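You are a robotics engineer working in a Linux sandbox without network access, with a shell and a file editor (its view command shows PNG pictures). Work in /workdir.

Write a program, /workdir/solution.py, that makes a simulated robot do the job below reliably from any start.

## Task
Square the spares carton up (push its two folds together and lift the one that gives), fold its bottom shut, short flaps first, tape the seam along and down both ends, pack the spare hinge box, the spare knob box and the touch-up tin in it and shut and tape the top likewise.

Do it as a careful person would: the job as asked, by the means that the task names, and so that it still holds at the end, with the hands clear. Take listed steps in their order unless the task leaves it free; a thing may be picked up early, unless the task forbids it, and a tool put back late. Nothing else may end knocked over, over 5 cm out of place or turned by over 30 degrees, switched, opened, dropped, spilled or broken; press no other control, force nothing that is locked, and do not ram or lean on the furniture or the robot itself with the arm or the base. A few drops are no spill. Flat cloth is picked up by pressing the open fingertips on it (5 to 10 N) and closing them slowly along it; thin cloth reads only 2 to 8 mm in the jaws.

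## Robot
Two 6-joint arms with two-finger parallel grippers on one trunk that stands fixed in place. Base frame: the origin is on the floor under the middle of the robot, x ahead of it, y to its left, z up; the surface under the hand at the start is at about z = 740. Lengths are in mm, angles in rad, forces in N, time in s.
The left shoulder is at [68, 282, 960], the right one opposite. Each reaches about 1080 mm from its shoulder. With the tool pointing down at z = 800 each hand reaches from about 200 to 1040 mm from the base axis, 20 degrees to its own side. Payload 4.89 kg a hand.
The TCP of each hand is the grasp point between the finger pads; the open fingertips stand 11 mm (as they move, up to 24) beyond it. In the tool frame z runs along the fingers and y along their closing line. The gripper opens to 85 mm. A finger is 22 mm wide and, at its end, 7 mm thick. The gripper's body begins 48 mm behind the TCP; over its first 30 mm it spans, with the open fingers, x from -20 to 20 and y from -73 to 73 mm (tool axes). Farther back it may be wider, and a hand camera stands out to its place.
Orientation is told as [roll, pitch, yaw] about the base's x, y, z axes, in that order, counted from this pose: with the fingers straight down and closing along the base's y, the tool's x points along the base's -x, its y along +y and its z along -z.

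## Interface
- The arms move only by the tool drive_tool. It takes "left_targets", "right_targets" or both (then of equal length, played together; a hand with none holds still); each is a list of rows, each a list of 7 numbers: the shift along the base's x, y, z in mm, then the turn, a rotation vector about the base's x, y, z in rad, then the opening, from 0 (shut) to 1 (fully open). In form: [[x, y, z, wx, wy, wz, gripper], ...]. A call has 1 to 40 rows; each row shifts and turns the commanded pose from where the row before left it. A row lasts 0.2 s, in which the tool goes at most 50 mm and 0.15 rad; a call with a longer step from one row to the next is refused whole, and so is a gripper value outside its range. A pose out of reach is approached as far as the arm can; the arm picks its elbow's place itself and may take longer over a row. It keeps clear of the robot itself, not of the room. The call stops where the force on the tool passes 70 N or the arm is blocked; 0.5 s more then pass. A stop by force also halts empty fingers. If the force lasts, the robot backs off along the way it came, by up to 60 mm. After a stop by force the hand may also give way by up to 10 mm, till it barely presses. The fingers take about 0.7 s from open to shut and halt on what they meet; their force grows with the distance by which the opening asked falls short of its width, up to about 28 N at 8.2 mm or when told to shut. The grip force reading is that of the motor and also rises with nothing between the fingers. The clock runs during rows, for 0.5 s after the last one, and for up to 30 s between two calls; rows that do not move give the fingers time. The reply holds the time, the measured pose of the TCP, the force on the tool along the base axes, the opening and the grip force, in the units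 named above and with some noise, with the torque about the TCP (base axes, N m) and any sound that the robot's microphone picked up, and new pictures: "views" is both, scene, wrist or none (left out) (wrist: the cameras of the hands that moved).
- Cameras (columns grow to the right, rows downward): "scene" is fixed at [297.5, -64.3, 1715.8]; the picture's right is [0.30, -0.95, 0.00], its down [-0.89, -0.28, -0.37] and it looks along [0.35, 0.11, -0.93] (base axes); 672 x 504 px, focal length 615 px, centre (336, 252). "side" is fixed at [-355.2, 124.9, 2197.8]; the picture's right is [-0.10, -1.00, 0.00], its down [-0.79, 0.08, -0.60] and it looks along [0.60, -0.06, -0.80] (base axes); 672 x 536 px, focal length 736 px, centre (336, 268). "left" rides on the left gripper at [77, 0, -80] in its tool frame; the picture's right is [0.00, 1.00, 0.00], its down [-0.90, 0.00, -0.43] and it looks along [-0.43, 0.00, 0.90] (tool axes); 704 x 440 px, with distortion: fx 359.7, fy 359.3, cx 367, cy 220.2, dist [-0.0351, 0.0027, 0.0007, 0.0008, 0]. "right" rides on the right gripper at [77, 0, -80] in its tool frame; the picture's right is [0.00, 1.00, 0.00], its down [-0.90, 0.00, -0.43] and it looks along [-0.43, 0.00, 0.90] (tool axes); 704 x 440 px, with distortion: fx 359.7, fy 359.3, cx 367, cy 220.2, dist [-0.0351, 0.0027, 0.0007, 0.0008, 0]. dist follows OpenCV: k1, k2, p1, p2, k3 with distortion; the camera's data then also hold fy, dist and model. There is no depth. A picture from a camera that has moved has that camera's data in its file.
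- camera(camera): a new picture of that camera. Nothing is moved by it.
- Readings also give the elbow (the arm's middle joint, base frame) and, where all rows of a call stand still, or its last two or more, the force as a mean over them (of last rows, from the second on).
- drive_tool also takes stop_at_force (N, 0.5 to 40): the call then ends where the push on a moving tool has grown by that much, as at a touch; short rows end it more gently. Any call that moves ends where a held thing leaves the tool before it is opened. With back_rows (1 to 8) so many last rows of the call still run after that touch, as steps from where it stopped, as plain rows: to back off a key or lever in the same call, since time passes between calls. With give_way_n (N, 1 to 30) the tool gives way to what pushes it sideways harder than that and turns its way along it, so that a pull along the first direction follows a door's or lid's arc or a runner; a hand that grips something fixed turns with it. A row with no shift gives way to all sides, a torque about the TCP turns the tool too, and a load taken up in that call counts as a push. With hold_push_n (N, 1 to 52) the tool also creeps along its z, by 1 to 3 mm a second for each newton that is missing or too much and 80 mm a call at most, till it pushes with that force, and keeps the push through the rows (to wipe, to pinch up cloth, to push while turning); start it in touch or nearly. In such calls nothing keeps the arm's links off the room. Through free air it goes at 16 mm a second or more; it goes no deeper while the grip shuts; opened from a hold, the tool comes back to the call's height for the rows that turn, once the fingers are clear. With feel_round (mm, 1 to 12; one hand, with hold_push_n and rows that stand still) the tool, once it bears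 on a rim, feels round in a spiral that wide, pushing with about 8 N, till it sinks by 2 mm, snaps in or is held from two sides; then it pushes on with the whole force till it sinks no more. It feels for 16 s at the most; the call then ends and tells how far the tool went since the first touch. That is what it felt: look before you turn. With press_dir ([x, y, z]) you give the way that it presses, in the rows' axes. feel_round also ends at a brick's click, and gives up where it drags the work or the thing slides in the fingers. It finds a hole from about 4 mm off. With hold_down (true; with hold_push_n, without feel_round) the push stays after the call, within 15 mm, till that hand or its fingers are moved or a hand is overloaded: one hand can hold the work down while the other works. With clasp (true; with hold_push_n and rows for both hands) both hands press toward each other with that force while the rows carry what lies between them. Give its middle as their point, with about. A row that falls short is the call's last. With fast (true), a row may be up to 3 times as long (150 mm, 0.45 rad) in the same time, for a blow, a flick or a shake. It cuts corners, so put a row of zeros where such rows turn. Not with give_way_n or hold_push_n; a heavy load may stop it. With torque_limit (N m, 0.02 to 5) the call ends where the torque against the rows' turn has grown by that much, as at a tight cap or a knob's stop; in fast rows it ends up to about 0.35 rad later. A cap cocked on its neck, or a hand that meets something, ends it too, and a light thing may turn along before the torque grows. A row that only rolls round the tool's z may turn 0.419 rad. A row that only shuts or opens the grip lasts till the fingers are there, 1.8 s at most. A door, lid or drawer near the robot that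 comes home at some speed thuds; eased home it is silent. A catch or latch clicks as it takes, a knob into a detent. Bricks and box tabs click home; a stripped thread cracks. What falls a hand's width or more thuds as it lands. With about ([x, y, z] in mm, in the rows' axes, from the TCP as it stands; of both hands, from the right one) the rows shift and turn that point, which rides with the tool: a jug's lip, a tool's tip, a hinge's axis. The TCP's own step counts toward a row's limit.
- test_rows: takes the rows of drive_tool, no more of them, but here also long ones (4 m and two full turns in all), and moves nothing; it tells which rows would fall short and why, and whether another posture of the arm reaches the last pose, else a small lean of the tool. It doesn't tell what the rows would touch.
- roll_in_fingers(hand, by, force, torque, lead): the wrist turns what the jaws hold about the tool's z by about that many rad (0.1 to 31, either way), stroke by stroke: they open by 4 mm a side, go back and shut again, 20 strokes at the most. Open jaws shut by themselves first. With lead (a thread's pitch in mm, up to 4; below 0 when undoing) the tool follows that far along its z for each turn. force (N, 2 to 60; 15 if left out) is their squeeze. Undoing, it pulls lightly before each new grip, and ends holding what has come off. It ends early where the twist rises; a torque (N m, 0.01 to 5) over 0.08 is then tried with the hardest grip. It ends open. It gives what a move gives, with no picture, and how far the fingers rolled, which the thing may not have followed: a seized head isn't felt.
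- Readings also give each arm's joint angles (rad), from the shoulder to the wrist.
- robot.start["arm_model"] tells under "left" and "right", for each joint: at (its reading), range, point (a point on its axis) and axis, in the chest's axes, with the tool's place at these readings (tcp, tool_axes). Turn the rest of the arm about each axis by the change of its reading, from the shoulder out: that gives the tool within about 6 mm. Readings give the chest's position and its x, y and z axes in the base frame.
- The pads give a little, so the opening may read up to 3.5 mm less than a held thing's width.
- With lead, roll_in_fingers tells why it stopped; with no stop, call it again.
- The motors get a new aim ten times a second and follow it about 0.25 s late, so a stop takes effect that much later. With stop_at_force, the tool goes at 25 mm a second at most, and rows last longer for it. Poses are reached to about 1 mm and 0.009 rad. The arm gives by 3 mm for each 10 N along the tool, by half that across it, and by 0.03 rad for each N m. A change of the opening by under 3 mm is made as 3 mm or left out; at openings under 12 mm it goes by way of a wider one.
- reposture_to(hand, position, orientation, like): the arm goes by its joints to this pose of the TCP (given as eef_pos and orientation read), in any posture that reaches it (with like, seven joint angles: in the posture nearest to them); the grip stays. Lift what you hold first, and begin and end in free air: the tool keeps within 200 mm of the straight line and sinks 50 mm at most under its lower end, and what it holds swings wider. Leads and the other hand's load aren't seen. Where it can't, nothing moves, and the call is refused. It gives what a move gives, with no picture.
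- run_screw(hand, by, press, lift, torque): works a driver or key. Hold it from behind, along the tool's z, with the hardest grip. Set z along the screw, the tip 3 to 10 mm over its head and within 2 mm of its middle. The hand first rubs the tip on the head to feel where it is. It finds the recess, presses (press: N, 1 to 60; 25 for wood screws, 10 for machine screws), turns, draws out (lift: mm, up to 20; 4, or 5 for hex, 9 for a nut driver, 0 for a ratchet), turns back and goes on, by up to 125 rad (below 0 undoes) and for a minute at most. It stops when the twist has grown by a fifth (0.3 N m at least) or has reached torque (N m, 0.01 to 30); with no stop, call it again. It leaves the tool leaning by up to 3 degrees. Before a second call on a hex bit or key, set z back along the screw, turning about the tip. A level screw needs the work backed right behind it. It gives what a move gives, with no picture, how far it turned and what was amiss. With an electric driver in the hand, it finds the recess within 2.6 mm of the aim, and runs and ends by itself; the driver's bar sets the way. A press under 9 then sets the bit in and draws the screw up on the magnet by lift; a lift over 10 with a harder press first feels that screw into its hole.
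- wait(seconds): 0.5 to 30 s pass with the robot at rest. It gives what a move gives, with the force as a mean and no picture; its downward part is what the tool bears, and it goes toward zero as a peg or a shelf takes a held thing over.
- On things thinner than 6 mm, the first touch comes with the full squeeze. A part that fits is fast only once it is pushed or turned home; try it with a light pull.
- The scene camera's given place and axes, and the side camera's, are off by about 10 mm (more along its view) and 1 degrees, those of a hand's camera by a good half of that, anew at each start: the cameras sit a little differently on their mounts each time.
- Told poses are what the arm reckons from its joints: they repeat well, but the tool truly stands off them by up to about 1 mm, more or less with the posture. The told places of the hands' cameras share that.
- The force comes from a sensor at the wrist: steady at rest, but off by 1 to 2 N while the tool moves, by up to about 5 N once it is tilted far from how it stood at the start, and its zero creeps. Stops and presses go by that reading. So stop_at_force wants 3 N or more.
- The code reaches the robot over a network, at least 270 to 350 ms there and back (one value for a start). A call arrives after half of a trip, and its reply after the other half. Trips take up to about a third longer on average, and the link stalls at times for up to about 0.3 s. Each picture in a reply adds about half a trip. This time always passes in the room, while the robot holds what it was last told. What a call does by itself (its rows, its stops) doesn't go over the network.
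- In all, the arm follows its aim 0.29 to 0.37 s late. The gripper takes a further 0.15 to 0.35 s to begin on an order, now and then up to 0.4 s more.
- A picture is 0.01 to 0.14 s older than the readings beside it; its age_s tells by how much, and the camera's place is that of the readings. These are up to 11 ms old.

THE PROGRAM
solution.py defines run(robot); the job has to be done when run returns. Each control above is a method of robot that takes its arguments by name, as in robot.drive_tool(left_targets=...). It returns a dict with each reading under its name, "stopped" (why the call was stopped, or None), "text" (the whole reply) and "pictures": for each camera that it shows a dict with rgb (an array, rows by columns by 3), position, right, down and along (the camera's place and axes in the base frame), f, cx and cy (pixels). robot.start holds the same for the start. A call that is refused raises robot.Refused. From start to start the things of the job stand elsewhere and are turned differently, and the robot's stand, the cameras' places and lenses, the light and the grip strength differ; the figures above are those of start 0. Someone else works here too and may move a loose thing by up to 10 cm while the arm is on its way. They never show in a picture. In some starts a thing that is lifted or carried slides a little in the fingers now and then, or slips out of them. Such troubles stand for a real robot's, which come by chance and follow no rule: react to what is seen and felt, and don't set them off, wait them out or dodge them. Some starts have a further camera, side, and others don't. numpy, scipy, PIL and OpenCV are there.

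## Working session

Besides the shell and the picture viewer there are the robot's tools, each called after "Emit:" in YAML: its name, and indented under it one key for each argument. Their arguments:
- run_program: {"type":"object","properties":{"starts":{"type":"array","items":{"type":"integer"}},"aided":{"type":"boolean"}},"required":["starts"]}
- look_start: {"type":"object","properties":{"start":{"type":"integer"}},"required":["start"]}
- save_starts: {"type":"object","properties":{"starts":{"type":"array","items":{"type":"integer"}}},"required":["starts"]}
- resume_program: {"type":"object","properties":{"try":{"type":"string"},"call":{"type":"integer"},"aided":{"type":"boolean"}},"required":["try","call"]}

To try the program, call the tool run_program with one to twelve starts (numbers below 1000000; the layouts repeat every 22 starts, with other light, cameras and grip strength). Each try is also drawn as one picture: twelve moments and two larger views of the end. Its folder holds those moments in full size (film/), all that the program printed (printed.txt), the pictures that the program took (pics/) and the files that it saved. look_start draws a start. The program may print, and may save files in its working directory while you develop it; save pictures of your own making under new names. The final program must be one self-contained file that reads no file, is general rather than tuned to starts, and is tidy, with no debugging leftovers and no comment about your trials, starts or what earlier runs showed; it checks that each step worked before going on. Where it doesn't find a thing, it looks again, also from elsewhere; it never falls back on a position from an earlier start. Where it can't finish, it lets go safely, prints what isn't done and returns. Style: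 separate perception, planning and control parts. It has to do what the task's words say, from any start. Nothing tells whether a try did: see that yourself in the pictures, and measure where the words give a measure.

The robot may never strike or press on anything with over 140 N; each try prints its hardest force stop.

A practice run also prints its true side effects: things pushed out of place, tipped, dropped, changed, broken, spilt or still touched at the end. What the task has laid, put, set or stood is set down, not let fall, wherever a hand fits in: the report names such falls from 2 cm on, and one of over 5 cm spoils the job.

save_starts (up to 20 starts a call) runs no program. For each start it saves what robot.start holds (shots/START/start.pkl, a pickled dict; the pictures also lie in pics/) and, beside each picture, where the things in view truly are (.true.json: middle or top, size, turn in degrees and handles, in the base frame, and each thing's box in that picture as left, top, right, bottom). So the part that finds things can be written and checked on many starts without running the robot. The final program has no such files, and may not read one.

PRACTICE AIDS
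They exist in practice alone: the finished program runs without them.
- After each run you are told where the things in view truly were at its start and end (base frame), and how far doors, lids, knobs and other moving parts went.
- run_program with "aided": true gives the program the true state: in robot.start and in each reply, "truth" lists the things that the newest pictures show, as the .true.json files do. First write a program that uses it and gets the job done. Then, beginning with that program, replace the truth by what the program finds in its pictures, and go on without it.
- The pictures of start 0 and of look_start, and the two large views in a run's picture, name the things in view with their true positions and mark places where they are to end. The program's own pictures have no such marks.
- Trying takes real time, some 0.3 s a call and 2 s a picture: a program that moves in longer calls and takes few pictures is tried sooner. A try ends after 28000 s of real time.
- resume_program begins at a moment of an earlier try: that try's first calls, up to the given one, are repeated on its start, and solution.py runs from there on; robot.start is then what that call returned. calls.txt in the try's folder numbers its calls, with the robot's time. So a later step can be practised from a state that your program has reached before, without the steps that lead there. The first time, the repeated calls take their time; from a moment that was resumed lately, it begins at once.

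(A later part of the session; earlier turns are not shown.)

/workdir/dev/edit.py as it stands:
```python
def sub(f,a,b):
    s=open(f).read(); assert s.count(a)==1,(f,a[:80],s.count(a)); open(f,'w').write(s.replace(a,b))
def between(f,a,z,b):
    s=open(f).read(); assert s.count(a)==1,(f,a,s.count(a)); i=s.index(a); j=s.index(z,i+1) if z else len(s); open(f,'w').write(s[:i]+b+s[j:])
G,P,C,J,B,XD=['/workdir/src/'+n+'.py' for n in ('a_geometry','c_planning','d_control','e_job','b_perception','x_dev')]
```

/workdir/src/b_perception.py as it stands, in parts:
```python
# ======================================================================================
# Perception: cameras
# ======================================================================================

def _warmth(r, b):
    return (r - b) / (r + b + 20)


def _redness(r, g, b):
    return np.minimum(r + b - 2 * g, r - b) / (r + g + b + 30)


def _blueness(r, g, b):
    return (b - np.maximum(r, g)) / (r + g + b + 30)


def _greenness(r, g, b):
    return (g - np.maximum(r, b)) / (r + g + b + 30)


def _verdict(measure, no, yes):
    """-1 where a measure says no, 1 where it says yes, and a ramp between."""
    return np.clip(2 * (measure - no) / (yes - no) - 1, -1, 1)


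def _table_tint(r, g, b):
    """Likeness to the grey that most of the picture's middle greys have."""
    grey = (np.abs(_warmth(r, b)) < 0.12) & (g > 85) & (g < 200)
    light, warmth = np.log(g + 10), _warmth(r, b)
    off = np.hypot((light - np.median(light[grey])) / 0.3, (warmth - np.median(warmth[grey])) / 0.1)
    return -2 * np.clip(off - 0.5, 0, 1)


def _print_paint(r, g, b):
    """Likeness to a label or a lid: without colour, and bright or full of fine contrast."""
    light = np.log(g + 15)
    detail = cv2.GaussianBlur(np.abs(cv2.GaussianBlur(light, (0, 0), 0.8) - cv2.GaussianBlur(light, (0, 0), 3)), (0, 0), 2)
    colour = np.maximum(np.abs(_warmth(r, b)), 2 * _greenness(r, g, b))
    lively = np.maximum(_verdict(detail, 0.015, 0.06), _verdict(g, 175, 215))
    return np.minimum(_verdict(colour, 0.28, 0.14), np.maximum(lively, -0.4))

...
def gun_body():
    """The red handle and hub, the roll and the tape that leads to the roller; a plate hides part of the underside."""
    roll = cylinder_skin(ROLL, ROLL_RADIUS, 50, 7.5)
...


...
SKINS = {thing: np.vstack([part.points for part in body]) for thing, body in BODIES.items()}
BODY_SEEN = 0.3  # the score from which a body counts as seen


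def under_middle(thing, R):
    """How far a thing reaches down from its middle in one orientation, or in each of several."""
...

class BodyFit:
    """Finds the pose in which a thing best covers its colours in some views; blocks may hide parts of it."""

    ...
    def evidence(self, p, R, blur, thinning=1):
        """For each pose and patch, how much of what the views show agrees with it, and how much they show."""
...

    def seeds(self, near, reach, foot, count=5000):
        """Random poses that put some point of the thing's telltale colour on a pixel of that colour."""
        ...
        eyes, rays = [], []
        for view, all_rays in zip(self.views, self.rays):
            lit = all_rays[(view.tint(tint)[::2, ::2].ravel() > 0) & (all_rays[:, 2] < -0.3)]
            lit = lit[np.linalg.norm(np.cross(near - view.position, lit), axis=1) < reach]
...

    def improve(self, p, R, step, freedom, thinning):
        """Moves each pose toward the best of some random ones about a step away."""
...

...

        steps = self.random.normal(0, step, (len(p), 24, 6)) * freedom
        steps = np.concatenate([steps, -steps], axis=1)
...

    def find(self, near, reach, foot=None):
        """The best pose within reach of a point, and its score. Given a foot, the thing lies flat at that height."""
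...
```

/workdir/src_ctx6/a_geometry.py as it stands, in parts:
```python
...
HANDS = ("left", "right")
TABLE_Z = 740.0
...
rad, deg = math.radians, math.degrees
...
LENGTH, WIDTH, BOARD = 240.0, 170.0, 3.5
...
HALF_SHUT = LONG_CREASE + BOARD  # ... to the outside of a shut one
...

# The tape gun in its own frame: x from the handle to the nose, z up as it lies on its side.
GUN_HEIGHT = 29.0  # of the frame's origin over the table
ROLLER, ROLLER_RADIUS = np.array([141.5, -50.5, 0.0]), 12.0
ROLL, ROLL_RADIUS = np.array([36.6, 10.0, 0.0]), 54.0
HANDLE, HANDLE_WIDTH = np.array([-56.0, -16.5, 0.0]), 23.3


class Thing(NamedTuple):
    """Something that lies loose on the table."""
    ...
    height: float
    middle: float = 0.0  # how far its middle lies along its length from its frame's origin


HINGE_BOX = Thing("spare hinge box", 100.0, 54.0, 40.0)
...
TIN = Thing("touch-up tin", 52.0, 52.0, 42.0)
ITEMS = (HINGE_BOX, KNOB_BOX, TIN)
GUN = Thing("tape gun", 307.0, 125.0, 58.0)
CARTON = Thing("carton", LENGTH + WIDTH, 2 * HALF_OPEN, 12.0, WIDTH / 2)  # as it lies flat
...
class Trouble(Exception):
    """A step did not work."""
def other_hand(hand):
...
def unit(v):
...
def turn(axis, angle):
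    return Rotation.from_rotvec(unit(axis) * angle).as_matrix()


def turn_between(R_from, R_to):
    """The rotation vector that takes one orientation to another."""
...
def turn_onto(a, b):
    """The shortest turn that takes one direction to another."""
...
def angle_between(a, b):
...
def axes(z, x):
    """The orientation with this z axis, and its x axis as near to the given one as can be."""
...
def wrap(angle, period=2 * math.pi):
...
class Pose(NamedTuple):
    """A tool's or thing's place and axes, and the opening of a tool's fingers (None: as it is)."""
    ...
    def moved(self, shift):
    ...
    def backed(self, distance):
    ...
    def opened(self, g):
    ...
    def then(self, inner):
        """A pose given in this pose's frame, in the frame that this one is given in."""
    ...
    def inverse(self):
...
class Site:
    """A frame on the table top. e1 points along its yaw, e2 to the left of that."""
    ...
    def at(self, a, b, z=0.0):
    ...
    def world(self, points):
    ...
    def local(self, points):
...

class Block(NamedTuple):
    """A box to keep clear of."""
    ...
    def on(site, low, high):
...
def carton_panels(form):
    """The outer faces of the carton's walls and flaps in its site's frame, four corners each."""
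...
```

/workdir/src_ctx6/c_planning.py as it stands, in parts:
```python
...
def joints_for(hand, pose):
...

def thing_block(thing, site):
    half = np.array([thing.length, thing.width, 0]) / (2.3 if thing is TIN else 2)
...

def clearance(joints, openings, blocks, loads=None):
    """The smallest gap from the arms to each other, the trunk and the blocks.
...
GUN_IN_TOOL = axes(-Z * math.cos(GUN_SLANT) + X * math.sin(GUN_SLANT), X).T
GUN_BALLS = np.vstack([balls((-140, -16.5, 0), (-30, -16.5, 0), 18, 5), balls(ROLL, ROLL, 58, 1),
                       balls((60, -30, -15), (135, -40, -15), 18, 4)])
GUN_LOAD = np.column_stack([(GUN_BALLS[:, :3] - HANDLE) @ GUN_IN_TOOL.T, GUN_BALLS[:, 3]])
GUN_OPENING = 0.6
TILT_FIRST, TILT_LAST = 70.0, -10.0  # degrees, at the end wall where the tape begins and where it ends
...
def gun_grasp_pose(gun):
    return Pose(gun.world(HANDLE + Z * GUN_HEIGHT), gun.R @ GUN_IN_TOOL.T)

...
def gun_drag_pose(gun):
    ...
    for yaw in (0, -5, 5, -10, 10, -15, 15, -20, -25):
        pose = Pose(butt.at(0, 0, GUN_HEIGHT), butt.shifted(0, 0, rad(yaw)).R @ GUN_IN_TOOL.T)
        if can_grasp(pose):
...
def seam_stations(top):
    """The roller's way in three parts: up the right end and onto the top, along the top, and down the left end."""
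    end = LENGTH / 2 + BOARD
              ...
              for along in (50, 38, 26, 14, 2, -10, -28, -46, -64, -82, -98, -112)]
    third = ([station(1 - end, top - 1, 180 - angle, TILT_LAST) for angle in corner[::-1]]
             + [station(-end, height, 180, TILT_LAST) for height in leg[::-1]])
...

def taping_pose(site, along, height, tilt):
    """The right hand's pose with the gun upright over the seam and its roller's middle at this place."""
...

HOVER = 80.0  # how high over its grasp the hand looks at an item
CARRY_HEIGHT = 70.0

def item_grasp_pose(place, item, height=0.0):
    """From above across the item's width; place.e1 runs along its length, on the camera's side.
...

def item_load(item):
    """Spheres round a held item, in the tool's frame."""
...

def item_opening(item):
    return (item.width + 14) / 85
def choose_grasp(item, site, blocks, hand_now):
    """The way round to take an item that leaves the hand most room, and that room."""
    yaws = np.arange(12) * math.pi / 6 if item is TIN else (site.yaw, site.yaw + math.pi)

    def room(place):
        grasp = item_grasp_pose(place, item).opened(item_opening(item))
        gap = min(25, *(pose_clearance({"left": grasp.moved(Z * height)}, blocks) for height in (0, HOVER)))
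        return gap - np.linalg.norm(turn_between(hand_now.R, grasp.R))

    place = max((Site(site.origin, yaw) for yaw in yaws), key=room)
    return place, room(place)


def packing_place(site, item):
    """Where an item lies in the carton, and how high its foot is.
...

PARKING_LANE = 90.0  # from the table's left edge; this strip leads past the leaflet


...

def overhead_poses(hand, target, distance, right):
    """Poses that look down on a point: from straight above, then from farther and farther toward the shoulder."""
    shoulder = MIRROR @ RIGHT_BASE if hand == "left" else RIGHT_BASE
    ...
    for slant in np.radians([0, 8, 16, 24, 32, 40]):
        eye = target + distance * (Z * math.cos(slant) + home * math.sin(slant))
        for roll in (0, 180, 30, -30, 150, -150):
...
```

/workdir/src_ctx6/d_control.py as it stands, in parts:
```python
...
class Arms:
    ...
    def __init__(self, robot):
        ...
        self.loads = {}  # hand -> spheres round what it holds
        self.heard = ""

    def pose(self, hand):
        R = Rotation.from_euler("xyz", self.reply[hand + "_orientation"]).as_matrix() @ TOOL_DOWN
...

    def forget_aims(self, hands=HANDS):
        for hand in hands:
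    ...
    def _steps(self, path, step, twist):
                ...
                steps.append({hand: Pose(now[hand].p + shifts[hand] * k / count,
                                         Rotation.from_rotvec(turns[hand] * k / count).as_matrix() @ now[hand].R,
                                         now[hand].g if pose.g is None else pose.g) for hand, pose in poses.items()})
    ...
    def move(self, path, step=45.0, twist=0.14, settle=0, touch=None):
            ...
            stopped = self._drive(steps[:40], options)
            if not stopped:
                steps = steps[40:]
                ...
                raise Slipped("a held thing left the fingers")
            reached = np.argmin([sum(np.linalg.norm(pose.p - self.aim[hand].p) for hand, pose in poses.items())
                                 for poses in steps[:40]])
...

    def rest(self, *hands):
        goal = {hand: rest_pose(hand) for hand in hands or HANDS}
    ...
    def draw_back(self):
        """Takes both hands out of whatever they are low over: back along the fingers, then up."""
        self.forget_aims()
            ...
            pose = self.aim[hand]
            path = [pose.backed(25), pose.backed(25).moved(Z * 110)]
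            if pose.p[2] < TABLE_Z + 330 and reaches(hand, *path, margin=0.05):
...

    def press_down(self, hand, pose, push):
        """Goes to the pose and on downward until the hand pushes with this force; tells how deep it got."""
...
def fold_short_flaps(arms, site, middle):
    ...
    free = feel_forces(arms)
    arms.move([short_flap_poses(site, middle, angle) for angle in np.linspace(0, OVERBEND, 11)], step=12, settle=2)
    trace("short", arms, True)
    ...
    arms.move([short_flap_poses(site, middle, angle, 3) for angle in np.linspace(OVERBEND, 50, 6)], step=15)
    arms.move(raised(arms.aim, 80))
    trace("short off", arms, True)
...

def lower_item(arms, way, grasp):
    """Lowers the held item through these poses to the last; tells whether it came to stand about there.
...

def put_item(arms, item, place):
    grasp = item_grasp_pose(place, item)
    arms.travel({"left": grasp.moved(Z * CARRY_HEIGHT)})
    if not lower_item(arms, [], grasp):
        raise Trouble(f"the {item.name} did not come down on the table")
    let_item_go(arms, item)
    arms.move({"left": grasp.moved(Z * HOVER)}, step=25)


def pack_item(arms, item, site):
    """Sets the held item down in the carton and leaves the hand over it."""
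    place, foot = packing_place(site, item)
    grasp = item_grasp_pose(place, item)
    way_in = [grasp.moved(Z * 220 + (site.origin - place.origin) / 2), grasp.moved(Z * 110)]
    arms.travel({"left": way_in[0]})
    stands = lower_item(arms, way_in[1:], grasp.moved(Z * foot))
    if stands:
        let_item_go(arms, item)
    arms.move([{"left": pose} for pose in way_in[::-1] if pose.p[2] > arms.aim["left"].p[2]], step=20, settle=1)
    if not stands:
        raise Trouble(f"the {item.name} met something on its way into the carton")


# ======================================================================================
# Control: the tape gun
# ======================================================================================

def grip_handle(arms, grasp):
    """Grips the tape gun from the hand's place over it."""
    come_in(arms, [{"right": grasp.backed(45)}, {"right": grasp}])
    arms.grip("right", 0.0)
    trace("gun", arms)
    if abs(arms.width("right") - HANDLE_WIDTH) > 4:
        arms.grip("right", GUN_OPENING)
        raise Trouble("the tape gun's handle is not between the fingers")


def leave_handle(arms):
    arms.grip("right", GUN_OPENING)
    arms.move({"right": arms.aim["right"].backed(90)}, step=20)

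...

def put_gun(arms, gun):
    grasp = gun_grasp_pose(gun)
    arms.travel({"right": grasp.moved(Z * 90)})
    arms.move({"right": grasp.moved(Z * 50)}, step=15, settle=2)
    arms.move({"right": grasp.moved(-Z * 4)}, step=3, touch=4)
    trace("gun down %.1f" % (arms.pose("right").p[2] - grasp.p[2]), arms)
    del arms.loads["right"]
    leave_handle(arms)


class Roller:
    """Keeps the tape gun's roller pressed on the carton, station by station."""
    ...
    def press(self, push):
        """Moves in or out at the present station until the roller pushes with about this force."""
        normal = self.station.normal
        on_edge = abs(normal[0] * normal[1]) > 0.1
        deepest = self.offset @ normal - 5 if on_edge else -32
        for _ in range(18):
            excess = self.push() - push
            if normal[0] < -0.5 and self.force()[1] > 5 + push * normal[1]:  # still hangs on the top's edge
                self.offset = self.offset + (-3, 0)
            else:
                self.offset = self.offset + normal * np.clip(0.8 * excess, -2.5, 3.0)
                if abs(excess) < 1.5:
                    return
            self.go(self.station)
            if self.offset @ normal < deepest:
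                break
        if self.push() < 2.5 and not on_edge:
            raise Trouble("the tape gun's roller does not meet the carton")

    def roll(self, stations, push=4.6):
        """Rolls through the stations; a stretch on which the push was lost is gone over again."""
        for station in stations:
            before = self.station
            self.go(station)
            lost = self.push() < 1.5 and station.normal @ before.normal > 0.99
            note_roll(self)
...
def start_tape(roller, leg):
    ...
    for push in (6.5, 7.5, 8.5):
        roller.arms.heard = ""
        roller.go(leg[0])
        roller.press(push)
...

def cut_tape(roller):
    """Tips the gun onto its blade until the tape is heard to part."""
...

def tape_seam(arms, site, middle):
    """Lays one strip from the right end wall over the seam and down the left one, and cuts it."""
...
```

View /workdir/v/a.png

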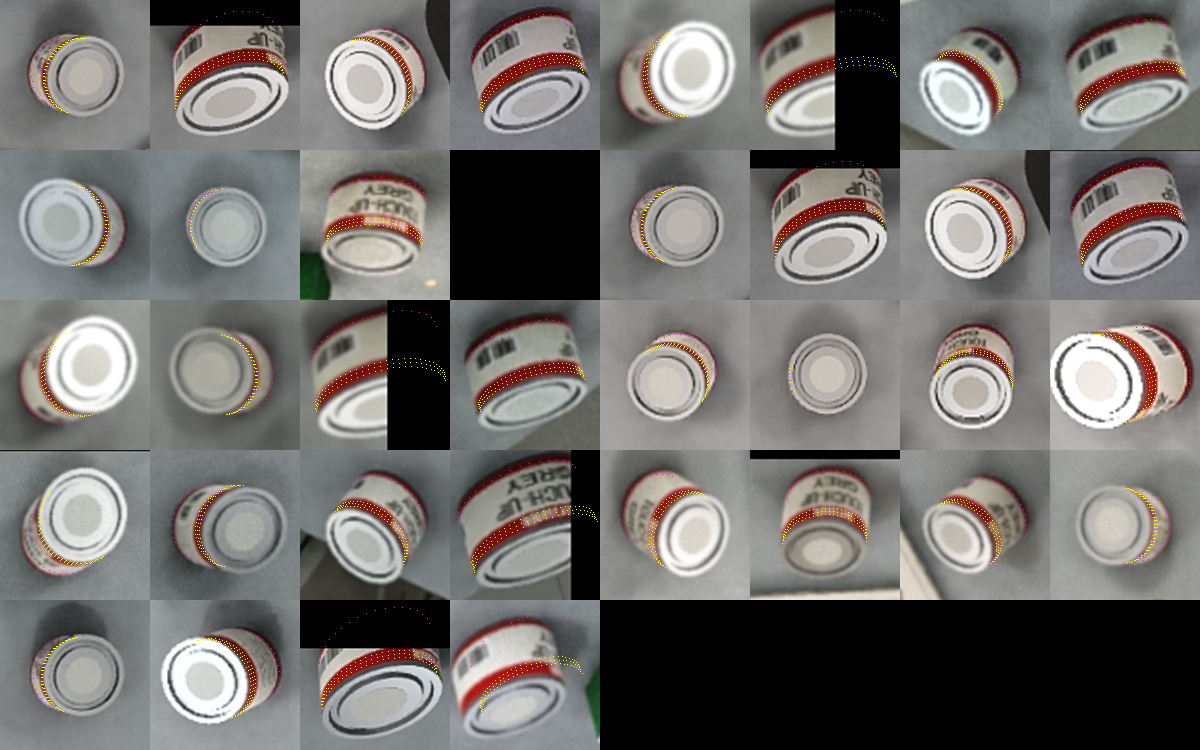

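```bash
cd /workdir; cat > /tmp/e2.py <<'E'
exec(open('/workdir/dev/edit.py').read())
# ---------------------------------------------------------------- geometry
sub(G,'''HANDLE, HANDLE_WIDTH = np.array([-56.0, -16.5, 0.0]), 23.3
''','''HANDLE, HANDLE_WIDTH, HANDLE_HEIGHT = np.array([-56.0, -16.5, 0.0]), 23.3, 26.0
GUN_STANDING = -np.array([0.769, 0.639, 0.0])  # which way is up when it stands on its roll and its roller
''')
sub(G,'''GUN_HEIGHT = 29.0  # of the frame's origin over the table
''','')
sub(G,'''# The tape gun in its own frame: x from the handle to the nose, z up as it lies on its side.''',
'''# The tape gun, from its middle: x from the handle to the nose, z up as it lies on its side.''')
sub(G,'''    middle: float = 0.0  # how far its middle lies along its length from its frame's origin
''','''    middle: float = 0.0  # how far its middle lies along its length from its frame's origin
    hand: str = "left"  # the hand that deals with it
''')
sub(G,'''GUN = Thing("tape gun", 307.0, 125.0, 58.0)''','''GUN = Thing("tape gun", 307.0, 125.0, 58.0, hand="right")''')
sub(G,'''def turn_between(R_from, R_to):''','''def turn_by(vector):
    return Rotation.from_rotvec(vector).as_matrix()


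def turn_between(R_from, R_to):''')
sub(G,'''    return Rotation.from_rotvec(unit(axis) * angle).as_matrix()''','''    return turn_by(unit(axis) * angle)''')
sub(G,'''class Block(NamedTuple):''','''def flat_pose(thing, site, foot=0.0):
    """The pose of a thing's middle as it lies flat at a site, this high over the table."""
    return Pose(site.at(thing.middle, 0, foot + thing.height / 2), site.R)


def site_under(pose):
    return Site(pose.p, math.atan2(pose.R[1, 0], pose.R[0, 0]))


class Block(NamedTuple):''')
# ---------------------------------------------------------------- perception
sub(B,'''    """The red handle and hub, the roll and the tape that leads to the roller; a plate hides part of the underside."""''',
'''    """The red handle and hub, and the tape on the roll and the roller; a plate hides part of the underside."""''')
sub(B,'''BODY_SEEN = 0.3  # the score from which a body counts as seen
''','''SKINS[GUN] = np.vstack([SKINS[GUN], [(0, -30, -29), (40, 15, -29), (140, -50, -29)]]).astype(np.float32)  # its plate
BODY_SEEN = 0.2  # the score from which a body counts as seen
''')
sub(B,'''class BodyFit:''','''def foot_height(thing, pose):
    return float(pose.p[2] - under_middle(thing, pose.R) - TABLE_Z)


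def settled(thing, pose):
    """An item's pose made square with the table, if it is nearly so."""
    if thing is GUN:
        return pose
    R = axes(pose.R[:, 2], Z + 0.01 * X) if thing is TIN else pose.R
    nearest = np.argmax(np.abs(R[2]))
    axis = R[:, nearest] * np.sign(R[2, nearest])
    if angle_between(axis, Z) < rad(12):
        R = turn_onto(axis, Z) @ R
    return Pose(np.array([*pose.p[:2], TABLE_Z + foot_height(thing, pose) + under_middle(thing, R)]), R)


class BodyFit:''')
between(B,'    def seeds(self, near','    def improve','''    def seeds(self, near, reach, count=6000):
        """Random poses that put some point of the thing's telltale colour on a pixel of that colour."""
        tint, points, _ = BODIES[self.thing][0]
        eyes, rays = [], []
        for view, all_rays, depths in zip(self.views, self.rays, self.depths):
            lit = (view.tint(tint)[::2, ::2].ravel() > 0) & (all_rays[:, 2] < -0.3)
            lit &= np.linalg.norm(np.cross(near - view.position, all_rays), axis=1) < reach
            eyes += [view.position] * lit.sum()
            rays += list(all_rays[lit])
        if not rays:
            return None
        pick = self.random.integers(len(rays), size=count)
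        eyes, rays = np.array(eyes)[pick], np.array(rays)[pick]
        R = Rotation.random(count, self.random).as_matrix()
        R[::4] = Rotation.from_rotvec(np.outer(self.random.uniform(0, 2 * math.pi, len(R[::4])), Z)).as_matrix()
        feet = self.random.uniform(0, 190, count) * self.random.choice([0, 0, 0, 0.5, 1], count)
        offsets = np.einsum("ijk,ik->ij", R, points[self.random.integers(len(points), size=count)])
        heights = TABLE_Z + feet + under_middle(self.thing, R) + offsets[:, 2]
        return eyes + rays * ((heights - eyes[:, 2]) / rays[:, 2])[:, None] - offsets, R

''')
sub(B,'for view, all_rays, depths in zip(self.views, self.rays, self.depths):\n            lit','for view, all_rays in zip(self.views, self.rays):\n            lit')
sub(B,'def improve(self, p, R, step, freedom, thinning):','def improve(self, p, R, step, thinning):')
sub(B,'(len(p), 24, 6)) * freedom','(len(p), 24, 6))')
between(B,'    def find(self, near',None,'''    def find(self, near, reach):
        """The best pose within reach of a point, and its score."""
        seeds = self.seeds(near, reach)
        if seeds is None:
            return Pose(near, np.eye(3)), 0.0
        p, R = seeds
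        for keep, step, thinning, rounds in ((60, 9, 6, 6), (20, 6, 4, 8), (8, 3.5, 2, 12), (3, 2, 1, 16), (1, 1, 1, 16)):
            best = np.argsort(-self.evidence(p, R, max(1.5, step * 0.6), thinning)[0].sum(axis=1))[:keep]
            p, R = p[best], R[best]
            for _ in range(rounds):
                p, R = self.improve(p, R, step, thinning)
        agreed, shown = self.evidence(p, R, 1.0)[:, 0]
        score = min(agreed.sum() / (shown.sum() + 30), agreed[0] / (shown[0] + 5))
        return settled(self.thing, Pose(p[0], R[0])), float(score)

''')
# ---------------------------------------------------------------- planning
between(P,'def thing_block(thing, site):','def clearance(','''def thing_block(thing, pose):
    across = 2.3 if thing is TIN else 2
    return Block(pose.p, pose.R, np.array([thing.length / across, thing.width / across, thing.height / 2]))


def carton_block(site, form):
    corners = carton_panels(form).reshape(-1, 3)
    return Block.on(site, corners.min(axis=0), corners.max(axis=0))


def carton_boards(site, form):
    """A thin block for each of the carton's walls and flaps."""
    boards = []
    for panel in site.world(carton_panels(form)):
        a, b = panel[1] - panel[0], panel[3] - panel[0]
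        R = axes(np.cross(a, b), a)
        boards.append(Block(panel.mean(axis=0), R, np.array([np.linalg.norm(a), np.linalg.norm(b), BOARD]) / 2))
    return boards


def thing_balls(thing, pose):
    """Spheres round a thing whose middle has this pose."""
    if thing is GUN:
        spheres = np.vstack([balls((-140, -16.5, 0), (-30, -16.5, 0), 18, 5), balls(ROLL, ROLL, 58, 1),
                             balls((60, -30, -15), (135, -40, -15), 18, 4)])
    else:
        spheres = balls(-X * (thing.length / 2 - 26), X * (thing.length / 2 - 26), 28, 3)
    return np.column_stack([pose.p + spheres[:, :3] @ pose.R.T, spheres[:, 3]])


''')
sub(P,'''# ======================================================================================
# Planning: where the hands go in each step''','''def plan_carry(hand, start, goal, waiting, blocks, load):
    """Poses that take a held thing to the goal straight, as low as there is room and tipping it no more than needed.

    waiting is the other hand's pose. The result is None if there is no such way.
    """
    whole = goal.R @ start.R.T
    tip = turn_between(np.eye(3), turn_onto(whole[2], Z))
    spin = turn_between(turn_by(tip), whole)[2]
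    other = arm_balls(other_hand(hand), joints_for(other_hand(hand), waiting), waiting.g) if reaches(
        other_hand(hand), waiting, margin=0) else TRUNK

    def gap(q):
        return -math.inf if q is None else min(clearance({hand: q}, {hand: start.g}, blocks, {hand: load}),
                                               balls_gap(arm_balls(hand, q, start.g, load), other))

    needed = min(8.0, *(gap(joints_for(hand, pose)) - 2 for pose in (start, goal)))
    for rise, angle in itertools.product((None, 0, 40, 120, 200), (spin, spin - math.copysign(2 * math.pi, spin))):
        a, b = (pose.p if rise is None else np.array([*pose.p[:2], max(start.p[2], goal.p[2]) + rise])
                for pose in (start, goal))
        count = 2 + int(max(np.linalg.norm(b - a) / 28, math.hypot(angle, np.linalg.norm(tip)) / 0.12))
        path = [Pose(a + (b - a) * t, turn(Z, angle * t) @ turn_by(tip * t) @ start.R) for t in np.linspace(0, 1, count)]
        joints = [joints_for(hand, pose) for pose in (start, *path, goal)]
        if all(q is not None and gap(q) >= needed for q in joints) and np.abs(np.diff(joints[1:-1], axis=0)).max() < 0.5:
            return [{hand: pose} for pose in (*path, goal)]
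    return None


# ======================================================================================
# Planning: where the hands go in each step''')
between(P,'GUN_BALLS = ','GUN_OPENING','''GUN_GRIP = Pose(HANDLE, GUN_IN_TOOL.T)  # the hand's pose, from the gun's middle
GUN_LOAD = thing_balls(GUN, GUN_GRIP.inverse())
GUN_CARRY = 45.0  # how high the gun is carried as it lies
''')
sub(P,'''    return Pose(gun.world(HANDLE + Z * GUN_HEIGHT), gun.R @ GUN_IN_TOOL.T)''','''    return flat_pose(GUN, gun).then(GUN_GRIP)''')
sub(P,'butt.at(0, 0, GUN_HEIGHT)','butt.at(0, 0, GUN.height / 2)')
between(P,'HOVER = 80.0','def item_grasp_pose','''def staging_poses(site, top, gun):
    """Beside the carton's right end: the gun as it lay at its site, then upright at the last and at the first tilt."""
    place = taping_pose(site, LENGTH / 2 + BOARD + 45, max(top - TAPE_LEG, 90), TILT_FIRST).p
    flat = Pose(np.array([*place[:2], TABLE_Z + GUN.height / 2 + GUN_CARRY]), gun_grasp_pose(gun).R)
    return [flat] + [Pose(place, taping_pose(site, 0, 0, tilt).R) for tilt in (TILT_LAST, TILT_FIRST)]


HOVER = 80.0  # how high over its grasp the hand looks at an item
CARRY_HEIGHT = 55.0
OVER_FLAPS = 220.0


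''')
between(P,'def item_load(item):','def item_opening','')
sub(P,'''    """The way round to take an item that leaves the hand most room, and that room."""''','''    """The way round to take an item that leaves the hand most room for the least turning, and that room."""''')
between(P,'    def room(place):','def packing_place','''    def room(place):
        grasp = item_grasp_pose(place, item).opened(item_opening(item))
        return min(25, *(pose_clearance({"left": grasp.moved(Z * height)}, blocks) for height in (0, HOVER)))

    place = max((Site(site.origin, yaw) for yaw in yaws),
                key=lambda place: room(place) - np.linalg.norm(turn_between(hand_now.R, item_grasp_pose(place, item).R)))
    return place, room(place)


''')
sub(P,'''PARKING_LANE = 90.0  # from the table's left edge; this strip leads past the leaflet
''','''def is_packed(item, pose, site):
    """Whether an item stands near enough to its place in the carton to leave room for the others and the flaps."""
    place, foot = packing_place(site, item)
    along, across, up = np.abs((pose.p - flat_pose(item, place, foot).p) @ site.R)
    if up > 9 or angle_between(pose.R[:, 2], Z) > rad(12):
        return False
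    if item is TIN:
        return along < 26 and across < 110
    return along < 9 and across < 7 and abs(wrap(site_under(pose).yaw - place.yaw, math.pi)) < rad(10)


PARKING_LANE = 90.0  # from the table's left edge; this strip leads past the leaflet
LANE_END = 310.0  # from the table's front edge


def packing_way(table, site, item, now):
    """The hand's poses from where it lifted an item, out of the parking lane and over the far flap into the carton."""
    place, foot = packing_place(site, item)
    grasp, way = item_grasp_pose(place, item), []
    over = grasp.moved(Z * OVER_FLAPS + (site.origin - place.origin) / 2)
    if table.local(now.p)[1] > LANE_END:
        end = table.at(PARKING_LANE, LANE_END, now.p[2] - TABLE_Z)
        way = [Pose(end, now.R), Pose(site.at(-20, 135, over.p[2] - TABLE_Z), grasp.R)]
    return way + [over], [grasp.moved(Z * 110), grasp.moved(Z * foot)]
''')
sub(P,'''def overhead_poses(hand, target, distance, right):
    """Poses that look down on a point: from straight above, then from farther and farther toward the shoulder."""''',
'''def overhead_poses(hand, target, distance, right, aside=0 * X):
    """Poses that look down on a point: from above and this far aside, then from more and more toward the shoulder."""''')
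sub(P,'eye = target + distance *','eye = target + aside + distance *')
open(P,'a').write('''
# ======================================================================================
# Planning: setting a fallen thing right
# ======================================================================================

TIGHT = -4.0  # the spheres round a hand are this much larger than the hand
BACK_OFF = 55.0


class Rescue(NamedTuple):
    """The hand's poses on its way to a fallen thing, the thing's width there, and the hand's pose to let it go."""
    way_in: list
    width: float
    release: Pose


def pinches(thing):
    """Where a thing can be gripped, from its middle: the point, the closing line and the width there."""
    if thing is GUN:
        for along, aside in itertools.product((0, -30), (0, -6, 6)):
            yield HANDLE + X * along + Z * aside, Y, HANDLE_WIDTH
            yield HANDLE + X * along + Y * aside, Z, HANDLE_HEIGHT
    elif thing is TIN:
        for k in range(12):
            across = turn(Z, k * math.pi / 6) @ X
            yield Z * (10 if k < 6 else -10), across, thing.width
            yield across * 14, Z, thing.height
    else:
        for along, aside in itertools.product(np.array([0, -1, 1]) * (thing.length / 2 - 18), (-1, 1)):
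            yield X * along + Z * aside * 8, Y, thing.width
            yield X * along + Y * aside * 15, Z, thing.height


def grips(thing):
    """The hand's poses on a thing, from its middle, in which only the fingers touch it; and its width there."""
    skin = np.column_stack([SKINS[thing][::3], np.zeros(len(SKINS[thing][::3]))])
    for (point, line, width), angle, side in itertools.product(pinches(thing), np.arange(32) * math.pi / 16, (-1, 1)):
        along = turn(line, angle) @ (X if abs(line[2]) > 0.5 else Z)
        grip = Pose(point, axes(along, np.cross(line * side, along)), (width + (26 if thing is GUN else 14)) / 85)
        body = hand_balls(grip.g)[:-6]
        if balls_gap(np.column_stack([grip.p + body[:, :3] @ grip.R.T, body[:, 3]]), skin) >= TIGHT:
            yield grip, width


def room_at(hand, pose, blocks):
    """The room that the hand has in a pose low over the table, and on its way back from there."""
    corners = np.array(list(itertools.product((-11, 11), (-42.5 * pose.g - 7, 42.5 * pose.g + 7), [tip_length(pose.g - 0.15)])))
    if pose.R[2, 2] > -0.45 or (pose.p + corners @ pose.R.T)[:, 2].min() < TABLE_Z + 0.5:
        return -math.inf
    if not reaches(hand, pose, pose.backed(BACK_OFF).moved(Z * 60)):
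        return -math.inf
    return min(pose_clearance({hand: pose.backed(distance)}, blocks) for distance in (0, BACK_OFF))


def ways_up(thing, up):
    """The ways up, in its own frame, in which to set down a thing that now has this way up; the best first.

    An item that is let go with a little of the turn still to come tips the rest by itself. The gun
    is stood on its nose where it cannot be laid flat at once, and can be taken from there.
    """
    if thing is GUN:
        return [Z, GUN_STANDING]
    tipping = [turn(np.cross(Z, up), rad(short)) @ Z for short in (15, 30, 43)] if -0.7 < up[2] < 0.5 else []
    return [Z, *tipping, X, -X, up]


def spare_spots(thing, table, near, blocks):
    """Free places on the table for a thing, the nearest to a site first."""
    if thing is GUN:
        spots = [near] + [Site(table.at(along, back), near.yaw) for along in range(560, 841, 70) for back in (150, 210)]
        radius = 65
    else:
        spots = [Site(table.at(along, back), near.yaw) for along in range(90, 600, 40) for back in range(90, 700, 40)]
        radius = thing.length / 2 + 40
    free = [spot for spot in spots if all(block.gap(balls(*[spot.at(0, 0, 8)] * 2, radius, 1)) > 0 for block in blocks)]
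    return sorted(free, key=near.distance)[:12]


def rescue_ways_in(thing, pose, blocks, boards):
    """Ways for the hand from free air to a grip on a fallen thing, the best first: the poses, the grip and the width.

    In boards, the carton is a set of walls; in blocks it is solid.
    """
    hand, ways = thing.hand, []
    for grip, width in grips(thing):
        grasp = pose.then(grip)
        room = room_at(hand, grasp, boards)
        if room < TIGHT:
            continue
        for height in (40, 100, 160, 220):
            above = grasp.backed(BACK_OFF).moved(Z * height)
            room = min(room, *(pose_clearance({hand: way}, boards) for way in (above, grasp.moved(Z * height))))
            if room < TIGHT or pose_clearance({hand: above}, blocks) >= 10:
                break
        strain = (20 * abs(math.asin(grip.R[0, 2]) - GUN_SLANT) + 0.2 * np.linalg.norm(grip.p - HANDLE) if thing is GUN
                  else 5 * angle_between(grasp.R[:, 2], -Z) + 0.1 * np.linalg.norm(grip.p) + 0.3 * (pose.p[2] - grasp.p[2]))
        if room >= TIGHT:
            ways.append((strain - min(room, 8), [above, grasp.backed(BACK_OFF), grasp], grip, width))
    return [way[1:] for way in sorted(ways, key=lambda way: way[0])]


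def plan_rescue(thing, pose, spots, blocks, boards):
    """How to take a fallen thing and set it down at one of the spots, as nearly right as the hand can; or None."""
    hand, ways = thing.hand, rescue_ways_in(thing, pose, blocks, boards)
    for up in ways_up(thing, pose.R[2]):
        level = turn_onto(up, Z)
        for way_in, grip, width in [way for way in ways if (level @ way[1].R)[2, 2] < -0.45][:30]:
            for spot, yaw in itertools.product(spots, (0, 1, -1, 2, -2, 3, -3, 4, -4, 5, -5, 6)):
                R = turn(Z, spot.yaw + yaw * math.pi / 6) @ level
                rest = Pose(spot.at(0, 0, under_middle(thing, R)), R)
                if room_at(hand, rest.then(grip), blocks) < 0:
                    continue
                if thing is not GUN or (room_at(hand, rest.then(GUN_GRIP).opened(GUN_OPENING), blocks) >= 0
                                        and can_grasp(rest.then(GUN_GRIP))):
                    return Rescue(way_in, width, rest.then(grip))
    return None

''')
# ---------------------------------------------------------------- control
sub(C,'''        self.heard = ""

    def pose''','''        self.released_at = None  # where the last held thing left a hand
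        self.heard = ""

    def pose''')
sub(C,'''    def forget_aims(self''','''    def unload(self, hand):
        pose = self.pose(hand)
        self.released_at = pose.p + pose.R @ self.loads.pop(hand)[:, :3].mean(axis=0)

    def forget_aims(self''')
sub(C,'''Rotation.from_rotvec(turns[hand] * k / count).as_matrix() @ now[hand].R,''','''turn_by(turns[hand] * k / count) @ now[hand].R,''')
between(C,'            if not stopped:','            reached = np.argmin','''            if stopped:
                self.forget_aims()
            for hand in list(self.loads):
                if not self.holds(hand) or (stopped and "left the tool" in stopped and f"({hand} hand)" in stopped):
                    self.unload(hand)
                    raise Slipped("a held thing left the fingers")
            if not stopped:
                steps = steps[40:]
                continue
            if "as much as was asked" in stopped:
                return True
            if "left the tool" not in stopped:
                raise Trouble(stopped)
''')
sub(C,'''    def rest(self, *hands):''','''    def carry(self, hand, *goals):
        """Takes a held thing through the hand's poses, by low and level ways where there are any."""
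        for goal in goals:
            path = plan_carry(hand, self.aim[hand], goal.opened(None), self.aim[other_hand(hand)],
                              self.blocks.values(), self.loads[hand])
            if path:
                self.move(path, step=30.0, settle=2 * (goal is goals[-1]))
            else:
                trace("no level way", self)
                self.travel({hand: goal.opened(None)})

    def lower(self, hand, pose, early):
        """Lowers a held thing until it lands near the hand's pose, or up to so many mm sooner; tells whether it did.

        A thing that has slid in the fingers lands early.
        """
        if self.move({hand: pose.moved(Z * early).opened(None)}, step=5, touch=6, settle=2):
            trace("met %.1f" % (self.pose(hand).p[2] - pose.p[2]), self)
            return False
        landed = self.move({hand: pose.moved(-Z * 10).opened(None)}, step=2, touch=3.5)
        trace("put %s %.1f" % (landed, self.pose(hand).p[2] - pose.p[2]), self)
        return landed

    def let_go(self, hand, g):
        self.unload(hand)
        self.grip(hand, g)

    def rest(self, *hands):''')
between(C,'            path = [pose.backed(25)','    def press_down','''            for height in (330, 260, 190):
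                path = [pose.backed(20), pose.backed(20).moved(Z * (TABLE_Z + height - pose.p[2]))]
                if pose.p[2] < TABLE_Z + height and hand not in self.loads and reaches(hand, *path, margin=0.05):
                    self.move([{hand: pose} for pose in path], step=20)
                    break

''')
sub(C,'''"""Takes both hands out of whatever they are low over: back along the fingers, then up."""''','''"""Takes the empty hands out of whatever they are low over: back along the fingers, then up."""''')
between(C,'    arms.move([short_flap_poses(site, middle, angle) for angle in np.linspace(0, OVERBEND','    arms.move(raised(arms.aim, 80))','''    angles = np.linspace(0, OVERBEND, 11)
    path = [short_flap_poses(site, middle, angle) for angle in angles]
    arms.move(path, step=12, settle=2, touch=16)
    trace("short", arms, True)
    reached = angles[np.argmin([np.linalg.norm(poses["left"].p - arms.aim["left"].p) for poses in path])]
    felt = min(np.linalg.norm(arms.force(hand) - free[hand]) for hand in HANDS)
    arms.move([short_flap_poses(site, middle, angle, 3) for angle in np.linspace(reached, min(reached, 50), 6)], step=15)
''')
between(C,'def lower_item(arms','# ====','''def put_item(arms, item, place):
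    """Sets the held item down on the table and leaves the hand over it."""
    grasp = item_grasp_pose(place, item)
    arms.carry("left", grasp.moved(Z * CARRY_HEIGHT))
    if not arms.lower("left", grasp, 30):
        arms.shift("left", Z * 30, step=10)
        raise Trouble(f"the {item.name} did not come down on the table")
    arms.let_go("left", (item.width + 9) / 85)
    arms.move({"left": grasp.moved(Z * HOVER)}, step=25, settle=2)


def pack_item(arms, item, way_over, way_down):
    """Sets the held item down in the carton and leaves the hand a little over it."""
    arms.carry("left", *way_over)
    if arms.move({"left": way_down[0]}, step=5, touch=6) or not arms.lower("left", way_down[1], 30):
        arms.move([{"left": pose} for pose in (way_down[0], way_over[-1]) if pose.p[2] > arms.aim["left"].p[2]], step=20)
        raise Trouble(f"the {item.name} met something on its way into the carton")
    arms.let_go("left", (item.width + 9) / 85)
    arms.move({"left": way_down[0]}, step=20, settle=2)


def grip_fallen(arms, hand, rescue):
    """Grips a fallen thing, and tells how high to lift it."""
    above, _, grasp = rescue.way_in
    arms.travel({hand: above})
    met = arms.move([{hand: pose} for pose in rescue.way_in[1:]], step=10, touch=8)
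    if not met or np.linalg.norm(arms.pose(hand).p - grasp.p) < 8:
        arms.grip(hand, 0.0 if hand == GUN.hand else (rescue.width - 6) / 85)
        trace("rescue grip %s %.1f" % (met, rescue.width), arms)
        if abs(arms.width(hand) - rescue.width + 1) < 4:
            return max(above.p[2] - grasp.p[2] - 25, CARRY_HEIGHT)
        arms.grip(hand, grasp.g)
    arms.move([{hand: pose} for pose in rescue.way_in[1::-1] if pose.p[2] > arms.aim[hand].p[2]], step=15)
    raise Trouble("a fallen thing is not between the fingers")


def put_fallen(arms, hand, release):
    arms.carry(hand, release.moved(Z * 70))
    if not arms.lower(hand, release, 55):
        raise Trouble("a fallen thing did not come down on the table")
    arms.let_go(hand, release.g)
    arms.move({hand: arms.aim[hand].backed(BACK_OFF + 15)}, step=10)
    arms.draw_back()


def put_anywhere(arms, hand):
    """Lowers a held thing onto whatever is under it, and lets go."""
    arms.shift(hand, Z * (TABLE_Z + 20 - arms.aim[hand].p[2]), step=5, touch=4)
    arms.let_go(hand, min(1.0, (arms.width(hand) + 14) / 85))
    arms.draw_back()


''')
between(C,'def put_gun(arms, gun):','class Roller','''def put_gun(arms, gun):
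    grasp = gun_grasp_pose(gun)
    arms.carry("right", grasp.moved(Z * GUN_CARRY))
    if not arms.lower("right", grasp, GUN_CARRY - 5):
        arms.shift("right", Z * 40, step=10)
        raise Trouble("the tape gun did not come down on the table")
    arms.unload("right")
    leave_handle(arms)


''')
between(C,'''        deepest = self.offset @ normal''','''    def roll(self''','''        for _ in range(18):
            excess = self.push() - push
            if normal[0] < -0.5 and self.force()[1] > 5 + push * normal[1]:  # still hangs on the top's edge
                self.offset = self.offset + (-3, 0)
            elif on_edge and excess < 1.5:
                return
            else:
                self.offset = self.offset + normal * np.clip(0.8 * excess, -2.5, 3.0)
                if abs(excess) < 1.5:
                    return
            self.go(self.station)
            if self.offset @ normal < -32:
                break
        if self.push() < 2.5 and not on_edge:
            raise Trouble("the tape gun's roller does not meet the carton")

''')
sub(C,'''"""Moves in or out at the present station until the roller pushes with about this force."""''',
'''"""Moves in or out at the present station until the roller pushes with about this force; on an edge, only out."""''')
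sub(C,'push=4.6):','push=ROLLING_PUSH):')
sub(C,'class Roller:','''ROLLING_PUSH = 5.8


class Roller:''')
sub(C,'lost = self.push() < 1.5 and','lost = self.push() < 3 and')
between(C,'def cut_tape(roller):','    roller.arms.heard = ""\n    for tilt','''def cut_tape(roller, station):
    """Rolls back to where the blade reaches the wall, and tips the gun onto it until the tape is heard to part."""
    roller.go(station)
''')
between(C,'def tape_seam(arms, site, middle):',None,'''def tape_seam(arms, site, middle, staging):
    """Lays one strip from the right end wall over the seam and down the left one, and cuts it."""
    top = middle + HALF_SHUT
    first, second, corner, leg = seam_stations(top)
    arms.travel({"left": seam_hold_pose(site, middle, 85)})
    sunk = arms.press_down("left", seam_hold_pose(site, middle, -6), 17)
    trace("seam held %.1f" % sunk, arms, True)
    if abs(sunk) > 10:
        raise Trouble("the flaps are not under the left hand")
    free = []
    for poses in (staging[:2], staging[2:]):
        arms.carry("right", *poses)
        free.append(arms.force("right"))
    come_in(arms, {"right": taping_pose(site, first[0].place[0] + 33, first[0].place[1], TILT_FIRST)})
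    roller = Roller(arms, site, free)
    try:
        roller.offset[:] = 12, -3
        start_tape(roller, first[:4])
        roller.roll(first[4:])
        trace("top", arms, True)
        arms.shift("left", Z * 30, step=10)
        arms.move({"left": side_hold_pose(site, middle, 30)}, step=20, twist=0.1, settle=2)
        arms.press_down("left", side_hold_pose(site, middle), 14)
        trace("side held", arms, True)
        roller.offset[0] = 0
        roller.roll(second)
        level = roller.offset[1] + ROLLING_PUSH  # the gun gives by about 1 mm for each newton
        roller.roll(corner)
        roller.offset[1] = level
        roller.roll(leg)
        cut_tape(roller, leg[-1]._replace(place=leg[-1].place + (0, 16)))
    finally:
        if roller.station and "right" in arms.loads:
            along, height = roller.station.place + roller.station.normal * 25
            arms.move([{"right": taping_pose(site, along, z, roller.station.tilt)} for z in (height + 5, top + 70)], step=15)
    arms.move({"left": side_hold_pose(site, middle, 30).backed(60)}, step=15)

''')
sub(P,'''    """The roller's way in three parts: up the right end and onto the top, along the top, and down the left end."""''',
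'''    """The roller's way in parts: up the right end and onto the top, along it, over its left edge, and down that end."""''')
between(P,'    third = ([station','def taping_pose','''    return (first, second, [station(1 - end, top - 1, 180 - angle, TILT_LAST) for angle in corner[::-1]],
            [station(-end, height, 180, TILT_LAST) for height in leg[::-1]])


''')
E
python3 /tmp/e2.py && echo ok
```

```text
ok
```

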